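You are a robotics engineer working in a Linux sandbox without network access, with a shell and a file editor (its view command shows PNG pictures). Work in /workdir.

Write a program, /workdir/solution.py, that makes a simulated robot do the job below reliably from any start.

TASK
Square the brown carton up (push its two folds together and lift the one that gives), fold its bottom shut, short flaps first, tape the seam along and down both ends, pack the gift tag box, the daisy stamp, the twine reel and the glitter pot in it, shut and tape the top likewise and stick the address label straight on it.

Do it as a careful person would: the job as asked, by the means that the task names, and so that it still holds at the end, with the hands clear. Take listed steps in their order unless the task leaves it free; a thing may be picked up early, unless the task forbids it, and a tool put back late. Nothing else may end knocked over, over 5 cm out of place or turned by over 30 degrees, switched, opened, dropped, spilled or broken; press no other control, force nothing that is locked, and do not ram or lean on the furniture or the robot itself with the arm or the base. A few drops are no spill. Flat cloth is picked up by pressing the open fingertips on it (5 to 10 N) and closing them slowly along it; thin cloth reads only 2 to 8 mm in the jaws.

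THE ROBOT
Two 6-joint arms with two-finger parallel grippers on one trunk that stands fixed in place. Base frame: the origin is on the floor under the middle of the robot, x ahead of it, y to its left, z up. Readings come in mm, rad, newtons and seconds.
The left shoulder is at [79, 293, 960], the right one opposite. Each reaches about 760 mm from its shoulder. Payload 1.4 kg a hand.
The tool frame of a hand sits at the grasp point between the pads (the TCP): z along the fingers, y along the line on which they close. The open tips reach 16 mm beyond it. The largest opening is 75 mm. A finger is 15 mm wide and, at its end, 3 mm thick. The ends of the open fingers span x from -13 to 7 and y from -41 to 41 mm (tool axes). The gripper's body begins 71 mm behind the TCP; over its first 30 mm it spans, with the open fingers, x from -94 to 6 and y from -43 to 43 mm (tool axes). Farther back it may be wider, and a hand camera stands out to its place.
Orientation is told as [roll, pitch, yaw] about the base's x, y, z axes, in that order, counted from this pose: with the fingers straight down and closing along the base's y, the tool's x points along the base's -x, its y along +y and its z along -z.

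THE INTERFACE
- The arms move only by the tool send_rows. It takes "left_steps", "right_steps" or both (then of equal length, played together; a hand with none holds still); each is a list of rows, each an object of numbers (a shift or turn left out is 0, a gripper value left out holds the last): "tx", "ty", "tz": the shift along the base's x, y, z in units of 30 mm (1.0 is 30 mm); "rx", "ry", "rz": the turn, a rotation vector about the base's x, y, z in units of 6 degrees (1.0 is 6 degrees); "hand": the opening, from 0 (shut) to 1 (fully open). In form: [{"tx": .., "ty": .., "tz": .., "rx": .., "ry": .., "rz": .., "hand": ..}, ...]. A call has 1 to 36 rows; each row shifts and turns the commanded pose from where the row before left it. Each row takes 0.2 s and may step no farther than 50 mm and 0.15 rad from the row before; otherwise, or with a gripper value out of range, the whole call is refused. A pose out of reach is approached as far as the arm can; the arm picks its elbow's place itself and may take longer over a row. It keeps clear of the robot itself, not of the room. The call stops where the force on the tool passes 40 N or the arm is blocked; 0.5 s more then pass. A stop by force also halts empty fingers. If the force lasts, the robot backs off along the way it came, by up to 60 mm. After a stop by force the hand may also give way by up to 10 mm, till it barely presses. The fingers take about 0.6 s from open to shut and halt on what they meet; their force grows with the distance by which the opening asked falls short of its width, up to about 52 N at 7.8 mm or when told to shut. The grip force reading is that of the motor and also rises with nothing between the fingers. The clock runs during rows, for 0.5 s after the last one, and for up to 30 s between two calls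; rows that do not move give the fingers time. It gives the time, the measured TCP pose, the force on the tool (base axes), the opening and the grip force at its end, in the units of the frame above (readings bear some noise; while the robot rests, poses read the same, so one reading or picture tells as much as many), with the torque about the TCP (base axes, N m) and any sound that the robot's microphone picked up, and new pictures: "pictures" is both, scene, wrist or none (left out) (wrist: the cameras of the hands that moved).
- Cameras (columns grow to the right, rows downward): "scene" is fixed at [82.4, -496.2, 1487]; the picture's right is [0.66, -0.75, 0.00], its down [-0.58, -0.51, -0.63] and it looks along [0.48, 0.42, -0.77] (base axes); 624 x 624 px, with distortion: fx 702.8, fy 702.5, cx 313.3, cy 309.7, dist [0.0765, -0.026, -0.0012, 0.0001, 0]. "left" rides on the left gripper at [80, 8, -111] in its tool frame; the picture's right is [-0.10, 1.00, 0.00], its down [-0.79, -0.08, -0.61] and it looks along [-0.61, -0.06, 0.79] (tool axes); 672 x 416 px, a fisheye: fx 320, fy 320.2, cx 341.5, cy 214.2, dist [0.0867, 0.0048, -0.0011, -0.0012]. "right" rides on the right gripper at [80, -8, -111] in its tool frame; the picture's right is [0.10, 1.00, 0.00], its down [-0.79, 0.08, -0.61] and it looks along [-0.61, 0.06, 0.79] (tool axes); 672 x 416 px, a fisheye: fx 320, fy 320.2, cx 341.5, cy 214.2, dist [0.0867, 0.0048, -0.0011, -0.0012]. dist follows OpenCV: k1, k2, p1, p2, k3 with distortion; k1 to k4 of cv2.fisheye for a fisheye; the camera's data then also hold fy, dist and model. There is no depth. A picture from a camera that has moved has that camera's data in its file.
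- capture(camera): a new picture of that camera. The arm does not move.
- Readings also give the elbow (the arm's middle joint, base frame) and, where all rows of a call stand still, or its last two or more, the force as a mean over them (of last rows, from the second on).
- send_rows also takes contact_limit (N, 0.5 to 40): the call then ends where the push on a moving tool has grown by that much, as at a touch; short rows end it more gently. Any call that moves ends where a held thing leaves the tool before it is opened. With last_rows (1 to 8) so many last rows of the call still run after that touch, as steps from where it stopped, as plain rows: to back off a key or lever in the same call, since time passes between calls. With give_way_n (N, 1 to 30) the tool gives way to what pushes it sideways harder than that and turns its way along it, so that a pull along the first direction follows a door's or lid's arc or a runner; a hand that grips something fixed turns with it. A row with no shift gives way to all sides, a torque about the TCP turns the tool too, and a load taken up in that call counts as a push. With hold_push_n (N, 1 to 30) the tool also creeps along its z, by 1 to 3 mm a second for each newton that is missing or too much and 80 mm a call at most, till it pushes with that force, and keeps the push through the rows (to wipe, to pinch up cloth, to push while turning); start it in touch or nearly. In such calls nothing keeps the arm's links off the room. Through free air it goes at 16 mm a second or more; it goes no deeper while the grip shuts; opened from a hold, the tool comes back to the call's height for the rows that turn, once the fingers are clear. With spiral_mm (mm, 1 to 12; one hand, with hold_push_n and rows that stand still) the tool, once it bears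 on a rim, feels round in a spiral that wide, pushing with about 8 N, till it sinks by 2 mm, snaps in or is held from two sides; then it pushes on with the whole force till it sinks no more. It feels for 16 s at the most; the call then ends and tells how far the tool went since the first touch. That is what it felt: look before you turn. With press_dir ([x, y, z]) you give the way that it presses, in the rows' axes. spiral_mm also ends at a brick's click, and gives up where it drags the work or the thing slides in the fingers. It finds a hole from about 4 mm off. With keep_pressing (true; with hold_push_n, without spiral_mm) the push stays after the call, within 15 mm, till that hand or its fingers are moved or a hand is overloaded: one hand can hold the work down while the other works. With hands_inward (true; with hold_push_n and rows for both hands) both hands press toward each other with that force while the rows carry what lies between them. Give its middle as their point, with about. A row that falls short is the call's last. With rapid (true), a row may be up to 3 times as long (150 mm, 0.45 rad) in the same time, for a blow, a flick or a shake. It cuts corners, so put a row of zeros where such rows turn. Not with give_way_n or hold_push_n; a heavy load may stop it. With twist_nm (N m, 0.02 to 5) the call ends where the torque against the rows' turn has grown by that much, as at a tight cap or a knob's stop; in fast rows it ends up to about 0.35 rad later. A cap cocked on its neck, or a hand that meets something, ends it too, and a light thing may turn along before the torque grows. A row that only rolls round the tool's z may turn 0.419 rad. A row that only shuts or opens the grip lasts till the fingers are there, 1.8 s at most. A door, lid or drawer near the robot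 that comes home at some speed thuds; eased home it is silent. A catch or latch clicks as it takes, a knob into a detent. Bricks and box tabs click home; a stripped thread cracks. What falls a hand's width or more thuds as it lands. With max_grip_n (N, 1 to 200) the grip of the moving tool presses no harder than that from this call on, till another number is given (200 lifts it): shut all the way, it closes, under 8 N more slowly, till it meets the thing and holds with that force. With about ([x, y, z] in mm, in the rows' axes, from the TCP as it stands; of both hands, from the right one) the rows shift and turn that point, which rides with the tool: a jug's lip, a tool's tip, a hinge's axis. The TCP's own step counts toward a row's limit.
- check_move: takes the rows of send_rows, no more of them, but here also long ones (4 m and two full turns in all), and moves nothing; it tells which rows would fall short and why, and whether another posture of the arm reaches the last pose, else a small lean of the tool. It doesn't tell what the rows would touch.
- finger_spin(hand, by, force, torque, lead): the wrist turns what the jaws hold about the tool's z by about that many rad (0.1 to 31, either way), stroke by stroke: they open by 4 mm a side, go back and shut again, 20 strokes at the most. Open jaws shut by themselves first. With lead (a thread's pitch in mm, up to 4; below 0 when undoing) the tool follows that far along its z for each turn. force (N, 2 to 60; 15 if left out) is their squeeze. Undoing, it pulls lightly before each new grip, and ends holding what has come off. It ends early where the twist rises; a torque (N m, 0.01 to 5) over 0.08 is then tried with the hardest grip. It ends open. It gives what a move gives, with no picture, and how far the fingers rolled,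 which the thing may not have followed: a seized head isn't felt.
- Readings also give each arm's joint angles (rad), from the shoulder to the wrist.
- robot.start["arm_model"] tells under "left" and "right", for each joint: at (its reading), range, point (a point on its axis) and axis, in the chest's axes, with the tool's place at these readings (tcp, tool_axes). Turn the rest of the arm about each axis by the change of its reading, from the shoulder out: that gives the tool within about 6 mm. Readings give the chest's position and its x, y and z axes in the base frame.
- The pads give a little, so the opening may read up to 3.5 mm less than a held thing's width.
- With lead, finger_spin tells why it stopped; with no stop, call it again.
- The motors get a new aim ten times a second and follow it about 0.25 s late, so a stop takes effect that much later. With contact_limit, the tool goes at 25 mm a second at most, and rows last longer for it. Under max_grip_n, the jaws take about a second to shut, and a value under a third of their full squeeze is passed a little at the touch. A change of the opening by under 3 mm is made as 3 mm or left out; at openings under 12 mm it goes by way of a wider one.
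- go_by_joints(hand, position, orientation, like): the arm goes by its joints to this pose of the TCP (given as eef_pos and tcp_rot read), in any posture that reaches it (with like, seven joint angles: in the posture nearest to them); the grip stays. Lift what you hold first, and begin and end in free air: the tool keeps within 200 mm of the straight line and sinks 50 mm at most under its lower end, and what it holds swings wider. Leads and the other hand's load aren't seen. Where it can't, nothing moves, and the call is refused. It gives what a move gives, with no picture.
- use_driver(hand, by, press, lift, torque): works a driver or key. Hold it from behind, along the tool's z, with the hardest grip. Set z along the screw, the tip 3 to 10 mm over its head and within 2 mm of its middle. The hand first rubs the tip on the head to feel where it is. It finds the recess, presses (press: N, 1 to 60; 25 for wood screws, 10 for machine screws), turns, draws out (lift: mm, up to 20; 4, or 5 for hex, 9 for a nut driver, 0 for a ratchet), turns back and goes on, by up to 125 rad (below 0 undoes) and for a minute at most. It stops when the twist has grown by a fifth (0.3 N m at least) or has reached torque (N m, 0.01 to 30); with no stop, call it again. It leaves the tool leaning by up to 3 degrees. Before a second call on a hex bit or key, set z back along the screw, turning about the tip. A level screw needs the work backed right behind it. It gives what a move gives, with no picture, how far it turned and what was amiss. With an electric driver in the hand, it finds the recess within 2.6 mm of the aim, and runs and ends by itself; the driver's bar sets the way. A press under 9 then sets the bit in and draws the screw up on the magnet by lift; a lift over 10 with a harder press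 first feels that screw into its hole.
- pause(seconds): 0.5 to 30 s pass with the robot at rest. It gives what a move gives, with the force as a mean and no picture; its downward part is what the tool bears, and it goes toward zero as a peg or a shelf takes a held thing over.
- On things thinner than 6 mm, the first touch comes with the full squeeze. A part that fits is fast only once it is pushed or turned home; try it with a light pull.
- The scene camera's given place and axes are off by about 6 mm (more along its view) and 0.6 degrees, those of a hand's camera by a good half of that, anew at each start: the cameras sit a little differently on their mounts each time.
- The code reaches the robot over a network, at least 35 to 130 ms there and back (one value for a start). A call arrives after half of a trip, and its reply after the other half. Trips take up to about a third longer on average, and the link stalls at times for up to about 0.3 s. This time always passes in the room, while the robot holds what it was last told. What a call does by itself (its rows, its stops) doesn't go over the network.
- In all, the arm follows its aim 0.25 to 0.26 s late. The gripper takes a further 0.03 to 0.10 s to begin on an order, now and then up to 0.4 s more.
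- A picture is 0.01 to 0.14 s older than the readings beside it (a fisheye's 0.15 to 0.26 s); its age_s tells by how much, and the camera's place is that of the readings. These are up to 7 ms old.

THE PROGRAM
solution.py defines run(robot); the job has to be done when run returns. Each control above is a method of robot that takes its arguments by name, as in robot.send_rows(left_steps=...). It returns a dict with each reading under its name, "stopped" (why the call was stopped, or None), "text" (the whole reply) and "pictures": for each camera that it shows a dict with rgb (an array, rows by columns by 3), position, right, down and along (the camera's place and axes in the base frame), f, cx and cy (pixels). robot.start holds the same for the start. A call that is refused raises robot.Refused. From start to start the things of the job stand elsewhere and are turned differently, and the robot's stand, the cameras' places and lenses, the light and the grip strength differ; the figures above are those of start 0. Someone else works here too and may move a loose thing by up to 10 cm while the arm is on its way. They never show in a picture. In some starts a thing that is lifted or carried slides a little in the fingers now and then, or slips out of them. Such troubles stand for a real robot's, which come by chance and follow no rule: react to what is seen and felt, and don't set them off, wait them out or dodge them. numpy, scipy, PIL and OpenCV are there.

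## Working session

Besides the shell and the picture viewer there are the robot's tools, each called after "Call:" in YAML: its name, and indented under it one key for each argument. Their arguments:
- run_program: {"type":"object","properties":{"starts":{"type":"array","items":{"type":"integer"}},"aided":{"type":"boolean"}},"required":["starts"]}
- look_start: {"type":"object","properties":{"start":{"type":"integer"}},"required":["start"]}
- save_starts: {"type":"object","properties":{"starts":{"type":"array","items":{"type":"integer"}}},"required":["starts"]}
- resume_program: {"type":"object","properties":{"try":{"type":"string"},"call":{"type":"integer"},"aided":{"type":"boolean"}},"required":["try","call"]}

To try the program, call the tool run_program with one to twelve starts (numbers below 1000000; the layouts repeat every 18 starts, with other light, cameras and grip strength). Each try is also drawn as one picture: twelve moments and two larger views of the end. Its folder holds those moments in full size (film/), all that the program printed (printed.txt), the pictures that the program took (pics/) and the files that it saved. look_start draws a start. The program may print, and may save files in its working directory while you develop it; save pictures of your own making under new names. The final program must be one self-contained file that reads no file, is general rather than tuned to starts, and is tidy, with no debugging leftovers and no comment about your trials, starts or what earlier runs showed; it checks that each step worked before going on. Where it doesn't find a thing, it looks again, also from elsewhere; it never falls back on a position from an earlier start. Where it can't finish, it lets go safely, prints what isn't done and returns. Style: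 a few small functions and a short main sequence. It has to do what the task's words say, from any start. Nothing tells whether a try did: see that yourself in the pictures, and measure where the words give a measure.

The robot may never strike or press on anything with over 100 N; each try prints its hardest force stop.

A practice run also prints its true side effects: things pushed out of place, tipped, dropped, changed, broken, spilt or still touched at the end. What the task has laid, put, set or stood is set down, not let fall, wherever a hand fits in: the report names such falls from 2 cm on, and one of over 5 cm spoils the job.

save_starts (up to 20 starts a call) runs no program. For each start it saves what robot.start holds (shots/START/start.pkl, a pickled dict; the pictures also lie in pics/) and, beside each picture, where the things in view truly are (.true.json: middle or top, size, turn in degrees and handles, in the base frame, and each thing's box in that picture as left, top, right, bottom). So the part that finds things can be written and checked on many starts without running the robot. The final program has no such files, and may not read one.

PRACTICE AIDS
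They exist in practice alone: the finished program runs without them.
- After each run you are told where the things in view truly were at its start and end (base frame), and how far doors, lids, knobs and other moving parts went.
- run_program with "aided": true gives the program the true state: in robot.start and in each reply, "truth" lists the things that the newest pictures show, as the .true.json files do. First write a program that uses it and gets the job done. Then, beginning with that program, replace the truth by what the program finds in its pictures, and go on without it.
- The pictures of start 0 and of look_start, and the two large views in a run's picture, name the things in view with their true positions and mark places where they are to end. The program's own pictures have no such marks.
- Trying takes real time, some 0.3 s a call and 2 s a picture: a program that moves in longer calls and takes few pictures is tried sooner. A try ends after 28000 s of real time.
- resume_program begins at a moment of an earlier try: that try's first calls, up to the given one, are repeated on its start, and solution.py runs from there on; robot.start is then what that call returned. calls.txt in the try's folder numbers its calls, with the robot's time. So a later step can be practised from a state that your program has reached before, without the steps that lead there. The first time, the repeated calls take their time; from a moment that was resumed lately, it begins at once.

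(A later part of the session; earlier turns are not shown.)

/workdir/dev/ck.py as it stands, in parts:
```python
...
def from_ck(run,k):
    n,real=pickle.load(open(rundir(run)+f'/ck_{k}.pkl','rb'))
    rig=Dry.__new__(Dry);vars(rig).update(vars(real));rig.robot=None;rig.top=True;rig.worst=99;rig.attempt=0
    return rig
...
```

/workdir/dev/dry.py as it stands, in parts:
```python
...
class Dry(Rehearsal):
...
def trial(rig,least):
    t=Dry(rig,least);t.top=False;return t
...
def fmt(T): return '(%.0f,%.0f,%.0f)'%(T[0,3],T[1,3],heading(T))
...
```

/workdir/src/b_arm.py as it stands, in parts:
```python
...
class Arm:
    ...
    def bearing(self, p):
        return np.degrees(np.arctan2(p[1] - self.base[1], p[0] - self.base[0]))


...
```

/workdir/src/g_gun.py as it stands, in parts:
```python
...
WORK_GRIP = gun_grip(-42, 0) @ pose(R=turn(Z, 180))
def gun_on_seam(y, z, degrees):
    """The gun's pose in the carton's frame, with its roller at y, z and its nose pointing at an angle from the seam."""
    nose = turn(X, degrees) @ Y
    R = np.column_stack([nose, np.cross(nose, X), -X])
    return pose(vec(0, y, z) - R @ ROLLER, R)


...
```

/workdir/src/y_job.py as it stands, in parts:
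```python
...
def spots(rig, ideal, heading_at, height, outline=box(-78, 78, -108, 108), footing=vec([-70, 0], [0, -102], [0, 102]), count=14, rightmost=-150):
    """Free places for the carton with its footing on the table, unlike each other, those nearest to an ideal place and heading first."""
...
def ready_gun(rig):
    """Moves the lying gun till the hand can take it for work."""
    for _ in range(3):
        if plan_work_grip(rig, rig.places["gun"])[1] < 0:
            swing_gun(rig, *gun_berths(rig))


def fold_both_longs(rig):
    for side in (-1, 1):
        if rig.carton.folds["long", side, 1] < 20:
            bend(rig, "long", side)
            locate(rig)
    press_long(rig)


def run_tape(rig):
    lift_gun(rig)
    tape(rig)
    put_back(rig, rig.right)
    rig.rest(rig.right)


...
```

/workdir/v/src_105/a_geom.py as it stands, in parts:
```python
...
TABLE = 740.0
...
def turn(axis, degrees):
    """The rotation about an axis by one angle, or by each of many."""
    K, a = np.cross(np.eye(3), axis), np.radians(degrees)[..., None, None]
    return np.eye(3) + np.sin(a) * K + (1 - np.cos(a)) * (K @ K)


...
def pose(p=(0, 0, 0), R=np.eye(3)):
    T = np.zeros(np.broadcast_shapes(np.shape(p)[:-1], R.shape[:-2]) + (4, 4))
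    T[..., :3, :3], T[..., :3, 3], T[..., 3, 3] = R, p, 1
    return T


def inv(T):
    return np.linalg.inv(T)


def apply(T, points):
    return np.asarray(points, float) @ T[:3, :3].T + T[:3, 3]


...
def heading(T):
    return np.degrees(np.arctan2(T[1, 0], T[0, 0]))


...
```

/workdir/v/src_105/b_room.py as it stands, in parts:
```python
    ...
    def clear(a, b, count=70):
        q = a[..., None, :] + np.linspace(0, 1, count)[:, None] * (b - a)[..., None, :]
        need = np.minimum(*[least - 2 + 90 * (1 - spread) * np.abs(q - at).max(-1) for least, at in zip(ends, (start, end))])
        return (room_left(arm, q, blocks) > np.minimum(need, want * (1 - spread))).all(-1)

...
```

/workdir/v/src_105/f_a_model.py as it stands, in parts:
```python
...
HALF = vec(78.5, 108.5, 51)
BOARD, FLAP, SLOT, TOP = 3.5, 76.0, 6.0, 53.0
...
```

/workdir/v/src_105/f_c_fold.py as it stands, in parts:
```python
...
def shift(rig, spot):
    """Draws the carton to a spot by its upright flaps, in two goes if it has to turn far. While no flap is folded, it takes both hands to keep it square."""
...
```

```bash
cd /workdir && cat src/b_arm.py src/c_rig.py && cat dev/ck.py dev/harness.py
```

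```text
# ---------------------------------------------------------------- arms

LINKS = vec([0, 0, 0], [20, 0, 0], [0, 0, 264], [245, 0, 60], [74, 0, 0], [0, 0, 0])
AXES = vec(Z, Y, Y, Y, Z, X)
FLANGE = pose((166.3, 0, -44), vec([0, 0, 1], [0, 1, 0], [-1, 0, 0]))
LOW = vec(-2.5, -1.536, -1.536, -1.536, -1.536, -2.06)
HIGH = vec(2.5, 2.06, 1.483, 1.536, 1.536, 2.06)
MASSES = vec(0, 1.3, 0.9, 0.46, 0.35, 0.8)
CENTRES = vec([0, 0, 0], [0, 0, 132], [125, 0, 55], [60, 0, 0], [10, 0, 0], [80, 0, 0])
SAG = np.radians([0.07, 0.07, 0.06, 0.3, 0.45, 0.45])
STIFFNESS = vec(80, 80, 80, 10, 10, 10)
FRICTION = np.radians([0.22, 0.55, 0.4, 0.4, 0.35, 0.35])
TIP = vec(-3, 0, 16)
LADEN_REACH = 664  # Farther out, an arm sags so much under the tape gun that it counts as blocked.
# Spread of an arm's unknowns: joint offsets, camera mount, stand, sag.
SPREAD = np.r_[np.radians([0.4, 0.4, 0.4, 2.5, 2.5, 2.5]), [2.5] * 3, [0.005] * 3, 15, 15, 3, 0.001, 0.001, 0.006, SAG * 0.3]


class Arm:
    """One arm: its kinematics, the errors of its readings and the pose that it was last told."""

    def __init__(self, side):
        self.side = side
        self.sign = 1 if side == "right" else -1
        self.base = vec(60, -300 * self.sign, 960)
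        self.aim = None
        self.opening = 1.0
        self.errors, self.gains = np.zeros(len(SPREAD)), 1
        self.goal, self.push, self.slack = None, np.zeros(3), np.zeros(6)
        self.unload()

    def unload(self):
        """Forgets what the hand holds: its name, the grip on it, where it was taken, the balls that cover it and its weight."""
        self.load = self.grip = self.taken_at = None
        self.held, self.weight, self.weight_at, self.point = np.zeros((0, 4)), 0.0, TIP, TIP

    def read(self, reply):
        def get(name):
            return np.array(reply[f"{self.side}_{name}"], float)

        self.reading = pose(get("eef_pos"), Rotation.from_euler("xyz", get("tcp_rot")).as_matrix() @ DOWN)
        self.force, self.width = get("wrist_force"), float(get("gripper_width"))
        q = get("joint angles")
        self.q = vec(self.sign * q[0], q[1], q[3] - np.pi / 2, q[4], self.sign * (np.pi / 2 - q[5]), self.sign * q[6])
        if self.aim is None:
            self.aim = self.goal = self.reading
            self.wanted = self.q

    def frames(self, q):
        """The poses of the six links and of the tool."""
        out = [pose(self.base)]
        for k in range(6):
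            out.append(out[-1] @ pose(LINKS[k], turn(AXES[k], np.degrees(q[..., k]))))
        return out[1:] + [out[-1] @ FLANGE]

    def joints(self, T):
        """Joint angles for tool poses, and their least distance from a limit (negative: out of reach)."""
        W = T @ inv(FLANGE)
        x, y, z = np.moveaxis(W[..., :3, 3] - self.base, -1, 0)
        yaw = np.arctan2(y, x)
        R = turn(Z, -np.degrees(yaw)) @ W[..., :3, :3]
        swing = np.arcsin(np.clip(R[..., 1, 0], -1, 1))
        pitch = (np.arctan2(-R[..., 2, 0], R[..., 0, 0]) + np.pi / 2) % (2 * np.pi) - np.pi / 2
        roll = np.arctan2(-R[..., 1, 2], R[..., 1, 1])
        r, h = np.hypot(x, y) - 20 - 74 * np.cos(pitch), z + 74 * np.sin(pitch)
        upper, fore, span = 264.0, np.hypot(245, 60), np.hypot(r, h)
        bend = np.arccos(np.clip((span**2 - upper**2 - fore**2) / (2 * upper * fore), -1, 1))
        shoulder = np.arctan2(r, h) - np.arctan2(fore * np.sin(bend), upper + fore * np.cos(bend))
        elbow = bend - np.arctan2(245, 60)
        q = np.stack([yaw, shoulder, elbow, pitch - shoulder - elbow, swing, roll], -1)
        low, high = LOW + np.maximum(self.errors[:6], 0), HIGH + np.minimum(self.errors[:6], 0)
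        return q, np.minimum(np.minimum(q - low, high - q).min(-1), (upper + fore - 2 - span) / 100)

    def weight_torques(self, q):
        frames = np.array(self.frames(q)[:6])
        centres = np.einsum("nij,nj->ni", frames[:, :3, :3], CENTRES) + frames[:, :3, 3]
        outer = np.triu(np.ones((6, 6))) * MASSES
        moments = outer @ centres - outer.sum(1)[:, None] * frames[:, :3, 3]
        return np.einsum("ni,nij,nj->n", np.cross(moments, -0.00981 * Z), frames[:, :3, :3], AXES)

    def true(self, told=None, errors=None):
        """Where the tool really is when it reads the pose told."""
        e = self.errors if errors is None else errors
        q = self.joints(self.reading if told is None else told)[0]
        T = self.frames(q + e[:6] + (SAG + e[18:]) * self.weight_torques(q))[-1]
        return pose(self.base) @ nudge(e[12:18]) @ pose(-self.base) @ T

    def told(self, T):
        """The reading at which the tool really has the pose T."""
        told = T
        for _ in range(3):
            told = told @ inv(self.true(told)) @ T
        return told

    def torques(self, q):
        """The joint torques (N m) that the push and the thing held ask for."""
        return (self.levers(q, self.point) @ self.push + self.levers(q, self.weight_at) @ Z * self.weight) / 1000

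    def command(self, T, push):
        """The pose to tell, so that the soft joints bring the tool to T and it pushes there with this force."""
        q = self.joints(self.told(T))[0]
        self.slack = np.clip(self.slack + 4 * (q - self.wanted), -FRICTION, FRICTION)
        self.goal, self.push, self.wanted = T, push, q
        if push.any():
            self.push = push * min((self.strength(q, unit(push)) - self.weight * unit(push)[2]) / np.linalg.norm(push), 1)
        return self.frames(q + self.slack + self.torques(q) * (1 / STIFFNESS + SAG))[-1]

    def levers(self, q, point):
        """How a point of the tool moves (mm) as each joint turns."""
        frames = np.stack(self.frames(q), -3)
        axes = np.einsum("...nij,nj->...ni", frames[..., :6, :3, :3], AXES)
        return np.cross(axes, (frames[..., 6:, :3, :3] @ point + frames[..., 6:, :3, 3]) - frames[..., :6, :3, 3])

    def strength(self, q, way):
        """The hardest push (N) for which the hand does not trail its command so far that the arm counts as blocked."""
        turns = self.levers(q, self.point) @ way * (1 / STIFFNESS + SAG) / 1000
        give = np.linalg.norm(np.einsum("...n,...ni->...i", turns, self.levers(q, np.zeros(3))), axis=-1)
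        return 60 / np.maximum(give - 3.1, 2.05)

    def accept(self):
        """Takes the place at which the hand has come to rest in free air as the one that was asked for."""
        self.goal, self.push = self.now(), np.zeros(3)
        self.wanted = self.joints(self.told(self.goal))[0]
        self.aim = self.command(self.goal, self.push)

    def now(self):
        """Where the tool really is, with the give of the links under its load."""
        return self.true(self.frames(self.q - SAG * self.torques(self.q))[-1])

    def lag(self, but=np.zeros(3)):
        """How far the working point is short of its goal, and the further push that would take it there, but for their parts along a direction."""
        levers, rest = self.levers(self.q, self.point), np.eye(3) - np.outer(but, but)
        short = rest @ (apply(self.goal, self.point) - apply(self.now(), self.point))
        return short, rest @ np.linalg.solve(levers.T * (1 / STIFFNESS + SAG) @ levers / 1000 + np.eye(3), short)

    def camera(self, view, reading, errors=None):
        e = self.errors if errors is None else errors
        return self.true(reading, e) @ inv(reading) @ view.told @ nudge(e[6:12])

    def margin(self, T):
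        return self.joints(T)[1]

    def bearing(self, p):
        return np.degrees(np.arctan2(p[1] - self.base[1], p[0] - self.base[0]))


def facing(along, camera_side):
    """The tool's axes with the fingers along one direction and the camera on the given side."""
    z = unit(vec(*along))
    x = unit(camera_side - z * (z @ camera_side))
    return np.column_stack([x, np.cross(z, x), z])


def tip_at(point, R):
    return pose(point - R @ TIP, R)


def touch(points, normals, R):
    """Poses in which the end of the shut fingers lies on surfaces, and how steeply the fingers' sides rise from them."""
    x, y, z = np.moveaxis(np.einsum("...ij,...i->...j", R, normals), -1, 0)
    corner = np.stack([10 * np.tanh(5 * x), 3 * np.tanh(5 * y), 0 * z], -1)
    return tip_at(points + np.einsum("...ij,...j->...i", R, corner), R), -z - 0.75 * np.maximum(x, 0) - 0.2 * np.abs(y)


# ---------------------------------------------------------------- moving

def row(A, B, opening):
    step = [*(B[:3, 3] - A[:3, 3]) / 30, *np.degrees(rotvec(B[:3, :3] @ A[:3, :3].T)) / 6, opening]
    return dict(zip(("tx", "ty", "tz", "rx", "ry", "rz", "hand"), map(float, step)))


def with_push(goal):
    return goal if isinstance(goal, tuple) else (goal, np.zeros(3))


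class Rig:
    """The robot with both arms, and what it knows of the room."""

    def __init__(self, robot):
        self.robot = robot
        self.left, self.right = self.arms = Arm("left"), Arm("right")
        self.mat = self.scene_camera = self.carton = None
        self.or_else, self.unsure = [], []  # Other ways in which the carton may have come to lie, and flaps to be measured anew.
        self.places, self.homes, self.packed, self.sounds = {}, {}, {}, ""
        self.least, self.attempt, self.gains = -2.5, 0, 1
        self.take(robot.start)

    def take(self, reply):
        self.reply = reply
        self.sounds += "".join(line for line in reply["text"].splitlines() if line.startswith("heard:"))
        for arm in self.arms:
            arm.read(reply)

    def heard(self, sound):
        return sound in self.sounds

    def expect(self, fact, otherwise):
        if not fact:
            raise Trouble(otherwise)

    def adopt(self, arm, merit, mark, path):
        """The path of a plan, if it leaves room enough."""
        note("plan", arm.side, round(merit, 1), round(mark, 1))
        if mark < self.least:
            raise Trouble(f"the {arm.side} hand cannot get at its work")
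        return path

    def choose(self, arm, paths, things, opening, cost=0, but=()):
        return self.adopt(arm, *best(arm, paths, self.fixtures(*things, but=but), opening, cost))

    def either(self, plans):
        """The arm that has the better plan, and its path."""
        arm = max(plans, key=lambda arm: plans[arm][0])
        return arm, self.adopt(arm, *plans[arm])

    def play(self, tracks, **options):
        """Sends poses, one a row, for one or both arms. Returns why it was stopped, if it was."""
        aims = {arm: [arm.aim] for arm in tracks}
        for poses in zip(*tracks.values()):
            n = int(np.max([gap(aims[arm][-1], T) / vec(48, 8.3) for arm, T in zip(tracks, poses)])) + 1
            for arm, T in zip(tracks, poses):
                aims[arm] += list(slide(aims[arm][-1], T, np.arange(1, n + 1) / n))
        for first in range(0, len(aims[arm]) - 1, 36):
            parts = {arm: aims[arm][first:first + 37] for arm in tracks}
            rows = {arm.side + "_steps": [row(A, B, arm.opening) for A, B in zip(part, part[1:])] for arm, part in parts.items()}
            self.take(self.robot.send_rows(**rows, **options))
            short = re.search(r"out of reach.*?row (\d+)", self.reply["text"])
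            for arm, part in parts.items():
                arm.aim = part[int(short[1]) - 1 if short else -1]
            if self.reply["stopped"]:
                note("STOPPED", self.reply["stopped"])
                for arm in self.arms:
                    arm.push = np.zeros(3)
                    arm.accept()
                    arm.aim = arm.reading
                return self.reply["stopped"]
            if short:
                note("STOPPED", "short", [gap(arm.aim, aims[arm][-1]) for arm in tracks])
                return None if all(within(arm.aim, aims[arm][-1], 35, 12) for arm in tracks) else "out of reach"
        return None

    def follow(self, paths, speed=30, **options):
        """Moves arms through true poses, each alone or with the force to push with, at speed mm a row."""
        tracks = {arm: [] for arm in paths}
        for goals in zip(*[map(with_push, path) for path in paths.values()]):
            far = np.max([(*gap(arm.goal, T), np.linalg.norm(push - arm.push)) for arm, (T, push) in zip(paths, goals)], axis=0)
            n = int(max(far[0] / speed, far[1] / min(speed / 3, 6.5), far[2] / min(speed / 2.5, 3))) + 1
            for arm, (T, push) in zip(paths, goals):
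                start, before = arm.goal, arm.push
                tracks[arm] += [arm.command(between(start, T, k / n), before + (push - before) * k / n) for k in range(1, n + 1)]
        return self.play(tracks, **options)

    def go(self, paths, speed=30, **options):
        """Like follow, where a stop means that something went wrong."""
        stopped = self.follow(paths, speed, **options)
        self.expect(not stopped, f"a hand was stopped: {stopped}")

    def move(self, goals, speed=30, within=None):
        """Moves hands through free air, and goes on correcting till they are within so many mm."""
        for _ in range(4):
            self.go({arm: [T] for arm, T in goals.items()}, speed)
            for arm in goals:
                arm.accept()
            if not within or all(gap(arm.goal, T)[0] < within for arm, T in goals.items()):
                break

    def work(self, paths, speed=10, within=5, most=7, helper=None, across=False):
        """Follows paths of (pose, push) against a resistance. Each push but the helper's is mended by up to so many newtons
        as its hand lags, or as it lags across the push. After a stop, the hands push less."""
        extras, share = {arm: np.zeros(3) for arm in paths}, 1
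        for goals in zip(*paths.values()):
            for attempt in range(4):
                stopped = self.follow({arm: [(T, share * (push + extras[arm]))] for arm, (T, push) in zip(paths, goals)}, speed)
                self.expect(attempt < 3 or not stopped, f"a hand was stopped at work: {stopped}")
                share = max(share - 0.12 * bool(stopped), 0.6)
                lags = {arm: arm.lag(unit(push) if across else 0 * push) for arm, (_, push) in zip(paths, goals) if arm is not helper}
                for arm, (_, more) in lags.items():
                    extra = extras[arm] + (0.5 if across else 0.8) * more
                    extras[arm] = extra / max(np.linalg.norm(extra) / most, 1) * (not stopped)
                if not stopped and (attempt > 1 or all(np.linalg.norm(short) < within for short, _ in lags.values())):
                    break
            self.expect(all(np.linalg.norm(short) < 45 for short, _ in lags.values()), "a hand has lost its work")
            brief(self, *[x for arm in paths for x in (arm.side[0], arm.lag()[0], arm.push)])

    def worked_on(self, angles):
        """Notes the angles at which upper flaps should come to rest."""
        self.carton.folds.update({(*flap, 1): angle for flap, angle in angles.items()})
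        self.unsure = list(angles)

    def other(self, arm):
        return self.arms[arm is self.left]

    def fixtures(self, *things, but=()):
        """The blocks of the room, with these further ones."""
        return [part for name, T in self.places.items() if name not in but for part in blocks_of(name, T)] + list(things)

    def around(self, arm, *things):
        """All that an arm has to keep clear of on its way: the room, the carton, the other arm and these blocks."""
        return self.fixtures(*arm_blocks(self.other(arm)), *(self.carton.blocks() if self.carton else ()), *things)

    def travel(self, arm, goal, things=(), speed=40, within=None):
        """Takes a hand to a pose by a clear way."""
        q, path = arm.joints(arm.goal)[0], []
        for via in route(arm, goal, self.around(arm, *things)):
            count = int(np.abs(via - q).max() / 0.04) + 1
            poses = arm.frames(q + (via - q) * np.linspace(0, 1, count + 1)[1:, None])[-1]
            for T, following in zip(poses, [*poses[1:], None]):
                far = following is None or gap(path[-1] if path else arm.goal, following) / vec(speed, 6.5)
                if np.max(far) >= 1:
                    path.append(T)
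            q, path = via, path + path[-1:]
        self.go({arm: path}, speed)
        arm.accept()
        if within and gap(arm.goal, goal)[0] > within:
            self.move({arm: goal}, within=within)

    def grip(self, openings, rows=3, **options):
        for arm, opening in openings.items():
            arm.opening = opening
        self.play({arm: [arm.aim] * rows for arm in openings}, **options)

    def wait(self, seconds):
        self.take(self.robot.pause(seconds=seconds))

    def park(self, arm, out=0):
        self.travel(arm, pose(arm.base, turn(Z, -arm.sign * out)) @ pose((210, 0, 50), turn(Y, -15) @ DOWN), speed=45)

    def rest(self, *arms):
        """Takes hands out of the way: to a clear place on their own side, where they hide the least from the scene camera."""
        outs = np.arange(125, -21, -5)
        watched = apply(self.mat, [*itertools.product(range(-230, 91, 80), range(-380, 381, 40), (0, 170))])
        for arm in arms:
            poses = pose(arm.base, turn(Z, -arm.sign * outs)) @ pose((220, 0, 70), turn(Y, -20) @ DOWN)
            rooms = room_left(arm, arm.joints(poses)[0], self.around(arm))
            hides = vec(*[hidden(self.scene_camera[:3, 3], watched, arm_blocks(arm, T, 1)).mean() for T in poses])
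            goal = poses[np.argmax(np.minimum(rooms, 30) - 30 * ndimage.maximum_filter1d(hides, 3) - np.abs(outs - 65 - 25 * arm.sign) / 50)]
            if not within(arm.goal, goal, 30, 10):
                self.travel(arm, goal)

    def look(self, arm=None):
        """A picture of the scene camera or of a hand's camera, with the arms marked in it."""
        if arm is None:
            view = View(self.robot.capture(camera="scene")["pictures"]["scene"], self.scene_camera, self.gains)
        else:
            self.wait(0.5)
            view = View(self.robot.capture(camera=arm.side)["pictures"][arm.side], gains=arm.gains)
            view.T = arm.camera(view, arm.reading)
        for each in self.arms:
            centres, radii = balls(each, each.joints(each.now())[0], each.width / 75)
            apart = np.linalg.norm(centres - view.T[:3, 3], axis=1) > 3 * radii + 45
            view.cover(centres[apart], radii[apart] + (1 if each is arm else 5))
        return view


class Rehearsal(Rig):
    """A copy of the rig that only imagines its moves, and keeps the worst mark of its plans."""

    def __init__(self, rig, least):
        vars(self).update(copy.deepcopy({**vars(rig), "robot": None, "reply": None}), least=least, worst=99)

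    def adopt(self, arm, merit, mark, path):
        self.worst = min(self.worst, mark)
        return super().adopt(arm, merit, mark, path)

    def follow(self, paths, *_, **__):
        for arm, path in paths.items():
            arm.goal = with_push(path[-1])[0]
            arm.q = arm.joints(arm.told(arm.goal))[0]

    def move(self, goals, *_, **__):
        self.follow({arm: [T] for arm, T in goals.items()})

    def travel(self, arm, goal, things=(), **_):
        route(arm, goal, self.around(arm, *things))
        self.move({arm: goal})

    def skip(self, *_, **__):
        pass

    work = follow
    play = wait = expect = skip


def rehearsed(rig, options, step, enough=1.5):
    """The first of the options with which a step goes well in thought, or else the one with which it goes best."""
    least, chosen = rig.least + 1, None
    for option in options:
        trial = Rehearsal(rig, least)
        try:
            step(trial, option)
        except Trouble:
            continue
        least, chosen = trial.worst, option
        if least > enough:
            break
    if chosen is None:
        raise Trouble("there is no place where the hands can do the work")
    note("rehearsed", step.__name__, [k for k, option in enumerate(options) if option is chosen], round(least, 1))
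    return chosen
from dry import *
def from_ck(run,k):
    n,real=pickle.load(open(rundir(run)+f'/ck_{k}.pkl','rb'))
    rig=Dry.__new__(Dry);vars(rig).update(vars(real));rig.robot=None;rig.top=True;rig.worst=99;rig.attempt=0
    return rig
if __name__=='__main__':
    rig=from_ck(sys.argv[1],sys.argv[2]);VERB[0]=len(sys.argv)>4
    print('carton',fmt(rig.carton.T),'gun',fmt(rig.places['gun']),'leaflet',fmt(inv(rig.mat)@rig.places['leaflet']))
    try:
        for words,f in STEPS[int(sys.argv[2]):int(sys.argv[3])+1]: LOG.append('|'+f.__name__);f(rig)
    except Trouble as e: print(e)
    print(' '.join(LOG))


# ---- development harness
import pickle, json, os, time, traceback, sys, types, base64
np.set_printoptions(precision=1, suppress=True, linewidth=200)
MOD = sys.modules['job'] = types.ModuleType('job')
for _n, _c in list(globals().items()):
    if isinstance(_c, type) and _c.__module__ == __name__:
        _c.__module__ = 'job'; setattr(MOD, _n, _c)
class Counted:
    def __init__(self, robot, n=0):
        self._r, self.n, self.start, self.Refused, self.last, self.t = robot, n, robot.start, robot.Refused, robot.start, 0
    def __getattr__(self, name):
        f = getattr(self._r, name)
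        def g(**kw):
            self.n += 1
            r = f(**kw)
            self.last = r; self.t = r.get('t', self.t)
            with open('trace.txt', 'a') as o:
                o.write(f"{self.n} t={self.t} {name} {[(k, len(v) if 'steps' in k else v) for k, v in kw.items()]} {where()} stopped={r.get('stopped')} " + ' '.join(f"{s[0].upper()} {r.get(s+'_eef_pos')} F{r.get(s+'_wrist_force')} w{r.get(s+'_gripper_width')}" for s in ('left', 'right') if s+'_steps' in kw) + ' ' + ' | '.join(l for l in r['text'].split('\n') if not any(l.startswith(w) for w in ('t:', 'left_', 'right_', 'chest', 'left joints allow', 'right joints allow', 'taken'))) + '\n')
            if 'truth' in r:
                with open('truth.pkl', 'ab') as o: pickle.dump((self.n, self.t, r['truth']), o)
            return r
        return g
def where():
    f, names = sys._getframe(2), []
    while f and f.f_code.co_name not in ('persist', 'run'):
        if f.f_code.co_name not in ('play', 'follow', 'go', 'g', 'note', '<lambda>', '<dictcomp>', '<listcomp>', 'adopt', 'choose', 'either'): names.append(f.f_code.co_name)
        f = f.f_back
    return '/'.join(names[::-1])
ROBOT, DEPTH, T0 = [None], [0], time.time()
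def note(*a):
    if DEPTH[0] and a[0] != 'rehearsed': return
    if a and isinstance(a[0], str) and a[0] in ('plan', 'STOPPED'): a = (*a, where())
    with open('log.txt', 'a') as o:
        print(f'[{ROBOT[0].n}]', *a, file=o)
_rehearsed = rehearsed
def rehearsed(*a, **k):
    DEPTH[0] += 1
    try: return _rehearsed(*a, **k)
    finally: DEPTH[0] -= 1
def real(f):
    def g(rig, *a, **k):
        if rig.robot is not None:
            try: return f(rig, *a, **k)
            except Exception: note('HOOK FAILED', traceback.format_exc())
    return g
_take = Rig.take
def take(rig, reply):
    _take(rig, reply)
    try:
        for a in rig.arms:
            t = a.load and {t['name']: t for t in reply.get('truth', [])}.get(TRUE.get(a.load, a.load))
            if t:
                with open('held.pkl', 'ab') as o: pickle.dump((rig.robot.n, a.load, a.now(), a.grip, a.width, t), o)
    except Exception: pass
Rig.take = take
def checkpoint(rig, name):
    r, rig.robot = rig.robot, None
    reply, rig.reply = rig.reply, None
    pickle.dump((r.n, rig), open(f'ck_{name}.pkl', 'wb'))
    rig.robot, rig.reply = r, reply
    note('CHECKPOINT', name, 't', r.t, 'real %.0f cpu %.0f' % (time.time() - T0, time.process_time()))
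def begin(robot):
    if not CK:
        ROBOT[0] = Counted(robot)
        return Rig(ROBOT[0])
    n, rig = pickle.loads(base64.b64decode(CK))
    rig.robot = ROBOT[0] = Counted(robot, n)
    fresh = Rig(ROBOT[0])
    for k, v in vars(fresh).items(): vars(rig).setdefault(k, v)
    for a in rig.arms:
        for k, v in vars(fresh.left).items(): vars(a).setdefault(k, v)
    rig.take(rig.robot.pause(seconds=0.5))
    return rig
def things(rig):
    return {t['name'].replace('brown carton ', ''): t for t in rig.robot.last.get('truth', [])}
def angles_of(T):
    return ' '.join(f"{''.join(w[0] for w in n.split()[:2])}{t['now']:.0f}" for n, t in sorted(T.items(), key=lambda i: i[0].split()[1:]) if 'now' in t and abs(t['now']) > 2 and n not in ('right wall', 'back wall'))
def keep(rig, view, name, **more):
    d = dict(vars(view)); d['rgb'] = cv2.imencode('.png', view.rgb[..., ::-1])[1]; d['clear'] = cv2.imencode('.png', np.uint8(view.clear * 255))[1]
    pickle.dump(dict(view=d, truth=things(rig), carton=rig.carton, places=rig.places, arms={a.side: (a.now(), a.q, a.width) for a in rig.arms}, **more), open(f'v_{rig.robot.n:04d}_{name}.pkl', 'wb'))
@real
def snap(rig, name, arm=None):
    if SNAPS or name == 'trouble':
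        keep(rig, rig.look(arm), name)
    brief(rig, name)
@real
def brief(rig, *more):
    T = things(rig); c = T.get('brown carton')
    note('   ', *([vec(*c['centre']), c['yaw'], c['tilt']] if c else []), angles_of(T), *more)
@real
def gunlog(rig):
    R = rig.right; G = inv(rig.carton.T) @ R.now() @ inv(R.grip)
    brief(rig, 'roller', apply(G, ROLLER), 'th %.0f' % (np.degrees(np.arctan2(G[2, 0], G[1, 0])) % 360), 'F', R.force, rig.sounds[-60:].replace('heard:', ''))
TRUE = {'gun': 'blue tape gun', 'feeder': 'address label', 'label': 'address label', 'tray': 'picking tray'}
@real
def noted(rig, name, view, place, score):
    t = things(rig).get(TRUE.get(name, name))
    keep(rig, view, 'find_' + name.split()[-1], thing=name, place=place, score=score)
    note('find', name, 'hand' if view.fisheye else 'scene', 'score %.2f' % score, 'moved', gap(rig.places[name], place), *(['err', place[:2, 3] - t['centre'][:2], '%.1f' % wrap(heading(place) - t['yaw'], 90)] if t else []))
@real
def located(rig, view, seen):
    T = things(rig); c = T.get('brown carton')
    keep(rig, view, 'carton', seen=seen)
    errs = []
    if c:
        errs = ['err', min([seen.wall('long', s)[:3, 3] - c['centre'] for s in (1, -1)], key=np.linalg.norm), '%.1f' % wrap(np.degrees(np.arctan2(seen.T[1, 1], seen.T[0, 1])) - c['yaw'], 180), 'tilt', c['tilt']]
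    note('located', seen.T[:3, 3], 'shear %.1f' % seen.shear, 'moved', gap(rig.carton.T, seen.T), *errs, 'flaps', vec(*[seen.folds[k, s, 1] for k, s in PANELS]), angles_of(T))
@real
def troubled(rig, trouble):
    note('TROUBLE', trouble, '/'.join(f.name for f in traceback.extract_tb(trouble.__traceback__)))
    snap(rig, 'trouble')
    rig.troubles = vars(rig).get('troubles', 0) + 1
    if rig.troubles > MOST_TROUBLES: raise SystemExit
def drive(robot):
    rig = begin(robot)
    try:
        for k, (words, step) in enumerate(STEPS):
            if vars(rig).get('stage', 0) <= k <= STOP:
                rig.stage = k
                checkpoint(rig, str(k)); note('=====', words)
                if not persist(rig, step):
                    note('GAVE UP', words); print('GAVE UP', k, words); return
                rig.stage = k + 1
        checkpoint(rig, str(rig.stage)); note('ALL DONE'); print('done up to', rig.stage)
    except SystemExit: print('exit at', rig.stage)
    except Exception:
        note('CRASH', traceback.format_exc()); print('CRASH', rig.stage, traceback.format_exc()[-300:])
run, STOP, SNAPS, MOST_TROUBLES = drive, 99, True, 4
```

```bash
cd /workdir/dev && cat dry.py && cat > s113.py <<'E'
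from ck import *
rig=from_ck(sys.argv[1],6)
print('mat',fmt(rig.mat),'carton',fmt(rig.carton.T),'gun',fmt(rig.places['gun']))
opts=spots(rig, (455, -120), lambda place: rig.right.bearing(place) + 27, rig.carton.T[2, 3] - TABLE, count=24, rightmost=-30)
for T in opts:
    start=T@gun_on_seam(-HALF[1]-48,TOP-48,268)@WORK_GRIP
    print(fmt(T), np.round(apply(inv(rig.mat),T[:3,3])), round(np.linalg.norm((start[:3,3]-rig.right.base)[:2])), round(heading(T)-rig.right.bearing(T[:3,3])))
E
OMP_NUM_THREADS=1 python3 s113.py 105:113; OMP_NUM_THREADS=1 python3 s113.py 105:122
```

```text
"""Kinematic rehearsal of the job's steps in all layouts."""
from common import *
import time,traceback
g=load();globals().update({k:v for k,v in g.items() if k[:2]!='__'})
LAY=pickle.load(open('/workdir/dev/layouts.pkl','rb'))
def true_layout(s):
    d=dict(LAY[s]);t=truth(s)
    mat=d['mat']
    off=vec(-10,-2,0)
    def P(n,z,dy=90):
        return flat_pose(*(vec(*t[n]['centre'])+off)[:2],heading(mat)+wrap(t[n]['yaw']+dy-heading(mat),180),z)
    if 'address label' in t: d['label']=P('address label',815)
    else: d['label']=mat@pose((80,310,75))
    if 'picking tray' in t: d['tray']=P('picking tray',740)
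    else: d['tray']=mat@pose((-100,320,0))
    return d
LOG=[];VERB=[False]
class Dry(Rehearsal):
    def adopt(s,arm,merit,mark,path):
        if s.top: LOG.append('%s%.0f'%(arm.side[0],mark)+'!'*int(mark<0))
        if VERB[0]: print('     ','' if s.top else '   (trial)',sys._getframe(1).f_code.co_name,sys._getframe(2).f_code.co_name,arm.side,'%.1f %.1f'%(merit,mark))
        return path if s.top else Rehearsal.adopt(s,arm,merit,mark,path)
    def expect(s,fact,words):
        if not fact and 'no place' in words: raise Trouble(words)
    def travel(s,arm,goal,things=(),**k):
        try: Rehearsal.travel(s,arm,goal,things)
        except Trouble:
            if VERB[0]: print('      NOWAY',arm.side,sys._getframe(1).f_code.co_name,sys._getframe(2).f_code.co_name)
            if not s.top: raise
            LOG.append('NOWAY'+arm.side[0]+'!');s.move({arm:goal})
def trial(rig,least):
    t=Dry(rig,least);t.top=False;return t
def note(*a):
    if a[0]=='rehearsed': LOG.append('<%s:%s>'%(a[2][0] if a[2] else '',a[3]))
    if a[0]=='strength' and sys._getframe(1).f_locals['rig'].top: LOG.append('S%d/%d,%.2f,%.2f'%a[1:])
g['note']=note;g['Rehearsal']=trial
for n in ('snap','brief','gunlog','located','noted'): g[n]=lambda *a,**k:None
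def setup(s):
    d=true_layout(s)
    rig=Dry.__new__(Dry);rig.robot=None;rig.top=True;rig.worst=99;rig.least=-2.5;rig.attempt=0
    rig.left,rig.right=rig.arms=Arm('left'),Arm('right');rig.mat=mat=d['mat'];rig.scene_camera=pose(start(s)['pictures']['scene']['position']);rig.or_else=[];rig.unsure=[];rig.packed={};rig.sounds=''
    for a in rig.arms: a.goal=a.aim=a.reading=pose((270,-a.sign*300,1010),turn(Y,-15)@DOWN);a.q=a.wanted=a.joints(a.goal)[0];a.width=40;a.force=np.zeros(3)
    rig.places={"table":mat,"room":mat,"trunk":np.eye(4),"leaflet":d['leaflet']@pose(-10*X,turn(Y,42)),"gun":d['gun'],"feeder":d['label'],"label":d['label'],"tray":d['tray']}
    rig.places.update({n:d['tray']@pose((x,y,4),turn(Z,90)) for n,(x,y) in zip(GOODS,((42,38),(-42,-42),(-42,42),(42,-47)))})
    rig.homes={};rig.carton=lying(flat_pose(*d['flat'][:2,3],heading(d['flat'])),FLAT)
    rig.rest(*rig.arms)
    return rig
Arm.accept=lambda s:None
def fmt(T): return '(%.0f,%.0f,%.0f)'%(T[0,3],T[1,3],heading(T))
def main(job):
    ss=[int(x) for x in sys.argv[1].split(',')] if len(sys.argv)>1 and sys.argv[1]!='all' else range(18)
    VERB[0]=len(sys.argv)>2 and sys.argv[2]=='v'
    def one(s):
        LOG.clear();rig=setup(s);t=time.time()
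        try: job(rig,s)
        except Trouble as e: LOG.append('TROUBLE '+str(e))
        print(s,' '.join(LOG),'cpu%.0f'%(time.time()-t),flush=True)
    ss=list(ss)
    if len(ss)>1 and os.fork()==0:
        for s in ss[1::2]: one(s)
        os._exit(0)
    for s in (ss[::2] if len(ss)>1 else ss): one(s)
    if len(ss)>1: os.wait()
mat (594,239,45) carton (470,156,7) gun (819,-26,47)
(503,104,69) [-160.  -30.  127.] 706 27
(474,132,73) [-160.   10.  127.] 705 27
(496,97,81) [-170.  -30.  127.] 722 39
(531,132,70) [-120.  -30.  127.] 745 27
(503,104,57) [-160.  -30.  127.] 675 15
(439,153,77) [-170.   50.  127.] 697 27
(502,160,73) [-120.   10.  127.] 744 27
(474,132,85) [-160.   10.  127.] 731 39
(474,132,61) [-160.   10.  127.] 674 15
(524,125,82) [-130.  -30.  127.] 761 39
(538,168,71) [-90. -10. 127.] 773 27
(467,181,77) [-130.   50.  127.] 736 27
(531,132,58) [-120.  -30.  127.] 714 15
(503,104,45) [-160.  -30.  127.] 641 3
(510,111,93) [-150.  -30.  127.] 763 51
(573,175,70) [-60. -30. 127.] 803 27
(446,160,65) [-160.   50.  127.] 676 15
(509,196,75) [-90.  30. 127.] 774 27
(502,160,85) [-120.   10.  127.] 770 39
(502,160,61) [-120.   10.  127.] 713 15
(453,167,89) [-150.   50.  127.] 743 39
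(552,154,82) [-90. -30. 127.] 800 39
(474,132,49) [-160.   10.  127.] 640 3
(545,203,73) [-60.  10. 127.] 803 27
mat (573,228,45) carton (450,150,5) gun (789,-26,45)
(482,93,70) [-160.  -30.  127.] 683 27
(454,121,74) [-160.   10.  127.] 683 27
(510,121,70) [-120.  -30.  127.] 722 27
(482,93,58) [-160.  -30.  127.] 653 15
(482,93,82) [-160.  -30.  127.] 709 39
(418,142,78) [-170.   50.  127.] 676 27
(482,149,74) [-120.   10.  127.] 722 27
(454,121,86) [-160.   10.  127.] 709 39
(454,121,62) [-160.   10.  127.] 653 15
(538,150,70) [-80. -30. 127.] 761 27
(510,121,82) [-120.  -30.  127.] 748 39
(510,121,58) [-120.  -30.  127.] 692 15
(446,170,78) [-130.   50.  127.] 715 27
(482,93,46) [-160.  -30.  127.] 619 3
(489,100,94) [-150.  -30.  127.] 740 51
(510,178,74) [-80.  10. 127.] 761 27
(425,149,66) [-160.   50.  127.] 655 15
(482,149,62) [-120.   10.  127.] 691 15
(482,149,86) [-120.   10.  127.] 748 39
(446,156,89) [-140.   40.  127.] 730 39
(545,185,72) [-50. -10. 127.] 790 27
(474,199,77) [-90.  50. 127.] 753 27
(454,121,50) [-160.   10.  127.] 619 3
(538,150,58) [-80. -30. 127.] 730 15
```

```bash
cd /workdir/dev && cat > s113.py <<'E'
from ck import *
rig=from_ck(sys.argv[1],6)
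def tr(rig, spot):
    shift(rig, spot)
    ready_gun(rig)
    fold_both_longs(rig)
    run_tape(rig)
_ad=Dry.adopt
M=[]
def ad(s,arm,merit,mark,path):
    M.append('%s:%s%.1f'%(sys._getframe(2).f_code.co_name[:8],arm.side[0],mark)) if mark<1.5 else None
    return _ad(s,arm,merit,mark,path)
Dry.adopt=ad
for x,y,off in eval(sys.argv[2]):
    p=apply(rig.mat,(x,y,0));T=pose((p[0],p[1],rig.carton.T[2,3]),turn(Z,rig.right.bearing(p)+off))
    t=trial(rig,-4);M.clear();t0=time.time()
    try: tr(t,T);r='ok'
    except Trouble as e: r=str(e)
    print(x,y,off,fmt(T),r,' '.join(M),'%.0fs'%(time.time()-t0),flush=True)
E
(OMP_NUM_THREADS=1 python3 s113.py 105:113 "[(-160,-30,3),(-160,-30,10),(-160,10,3),(-160,10,10),(-170,50,10),(-170,90,10)]" > o1.txt &  OMP_NUM_THREADS=1 python3 s113.py 105:113 "[(-170,-70,10),(-170,-70,3),(-170,-30,15),(-170,10,15),(-160,10,15),(-170,-110,3)]" > o2.txt; wait); cat o1.txt o2.txt
```

```text
-160 -30 3 (503,104,45) there is no place from which the tape gun can be taken  1s
-160 -30 10 (503,104,52) there is no place from which the tape gun can be taken  1s
-160 10 3 (474,132,49) the left hand cannot get at its work fold_bot:l-98.6 2s
-160 10 10 (474,132,56) the left hand cannot get at its work fold_bot:l-59.6 3s
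-170 50 10 (439,153,60) the left hand cannot get at its work fold_bot:l-54.6 2s
-170 90 10 (410,181,64) the left hand cannot get at its work bend:l0.8 fold_bot:l-14.1 2s
-170 -70 10 (524,69,48) there is no place from which the tape gun can be taken  1s
-170 -70 3 (524,69,41) there is no place from which the tape gun can be taken  1s
-170 -30 15 (496,97,57) there is no place from which the tape gun can be taken  1s
-170 10 15 (467,125,61) the left hand cannot get at its work fold_bot:l-53.4 3s
-160 10 15 (474,132,61) the left hand cannot get at its work fold_bot:l-55.4 3s
-170 -110 3 (553,41,38) there is no place from which the tape gun can be taken  1s
```

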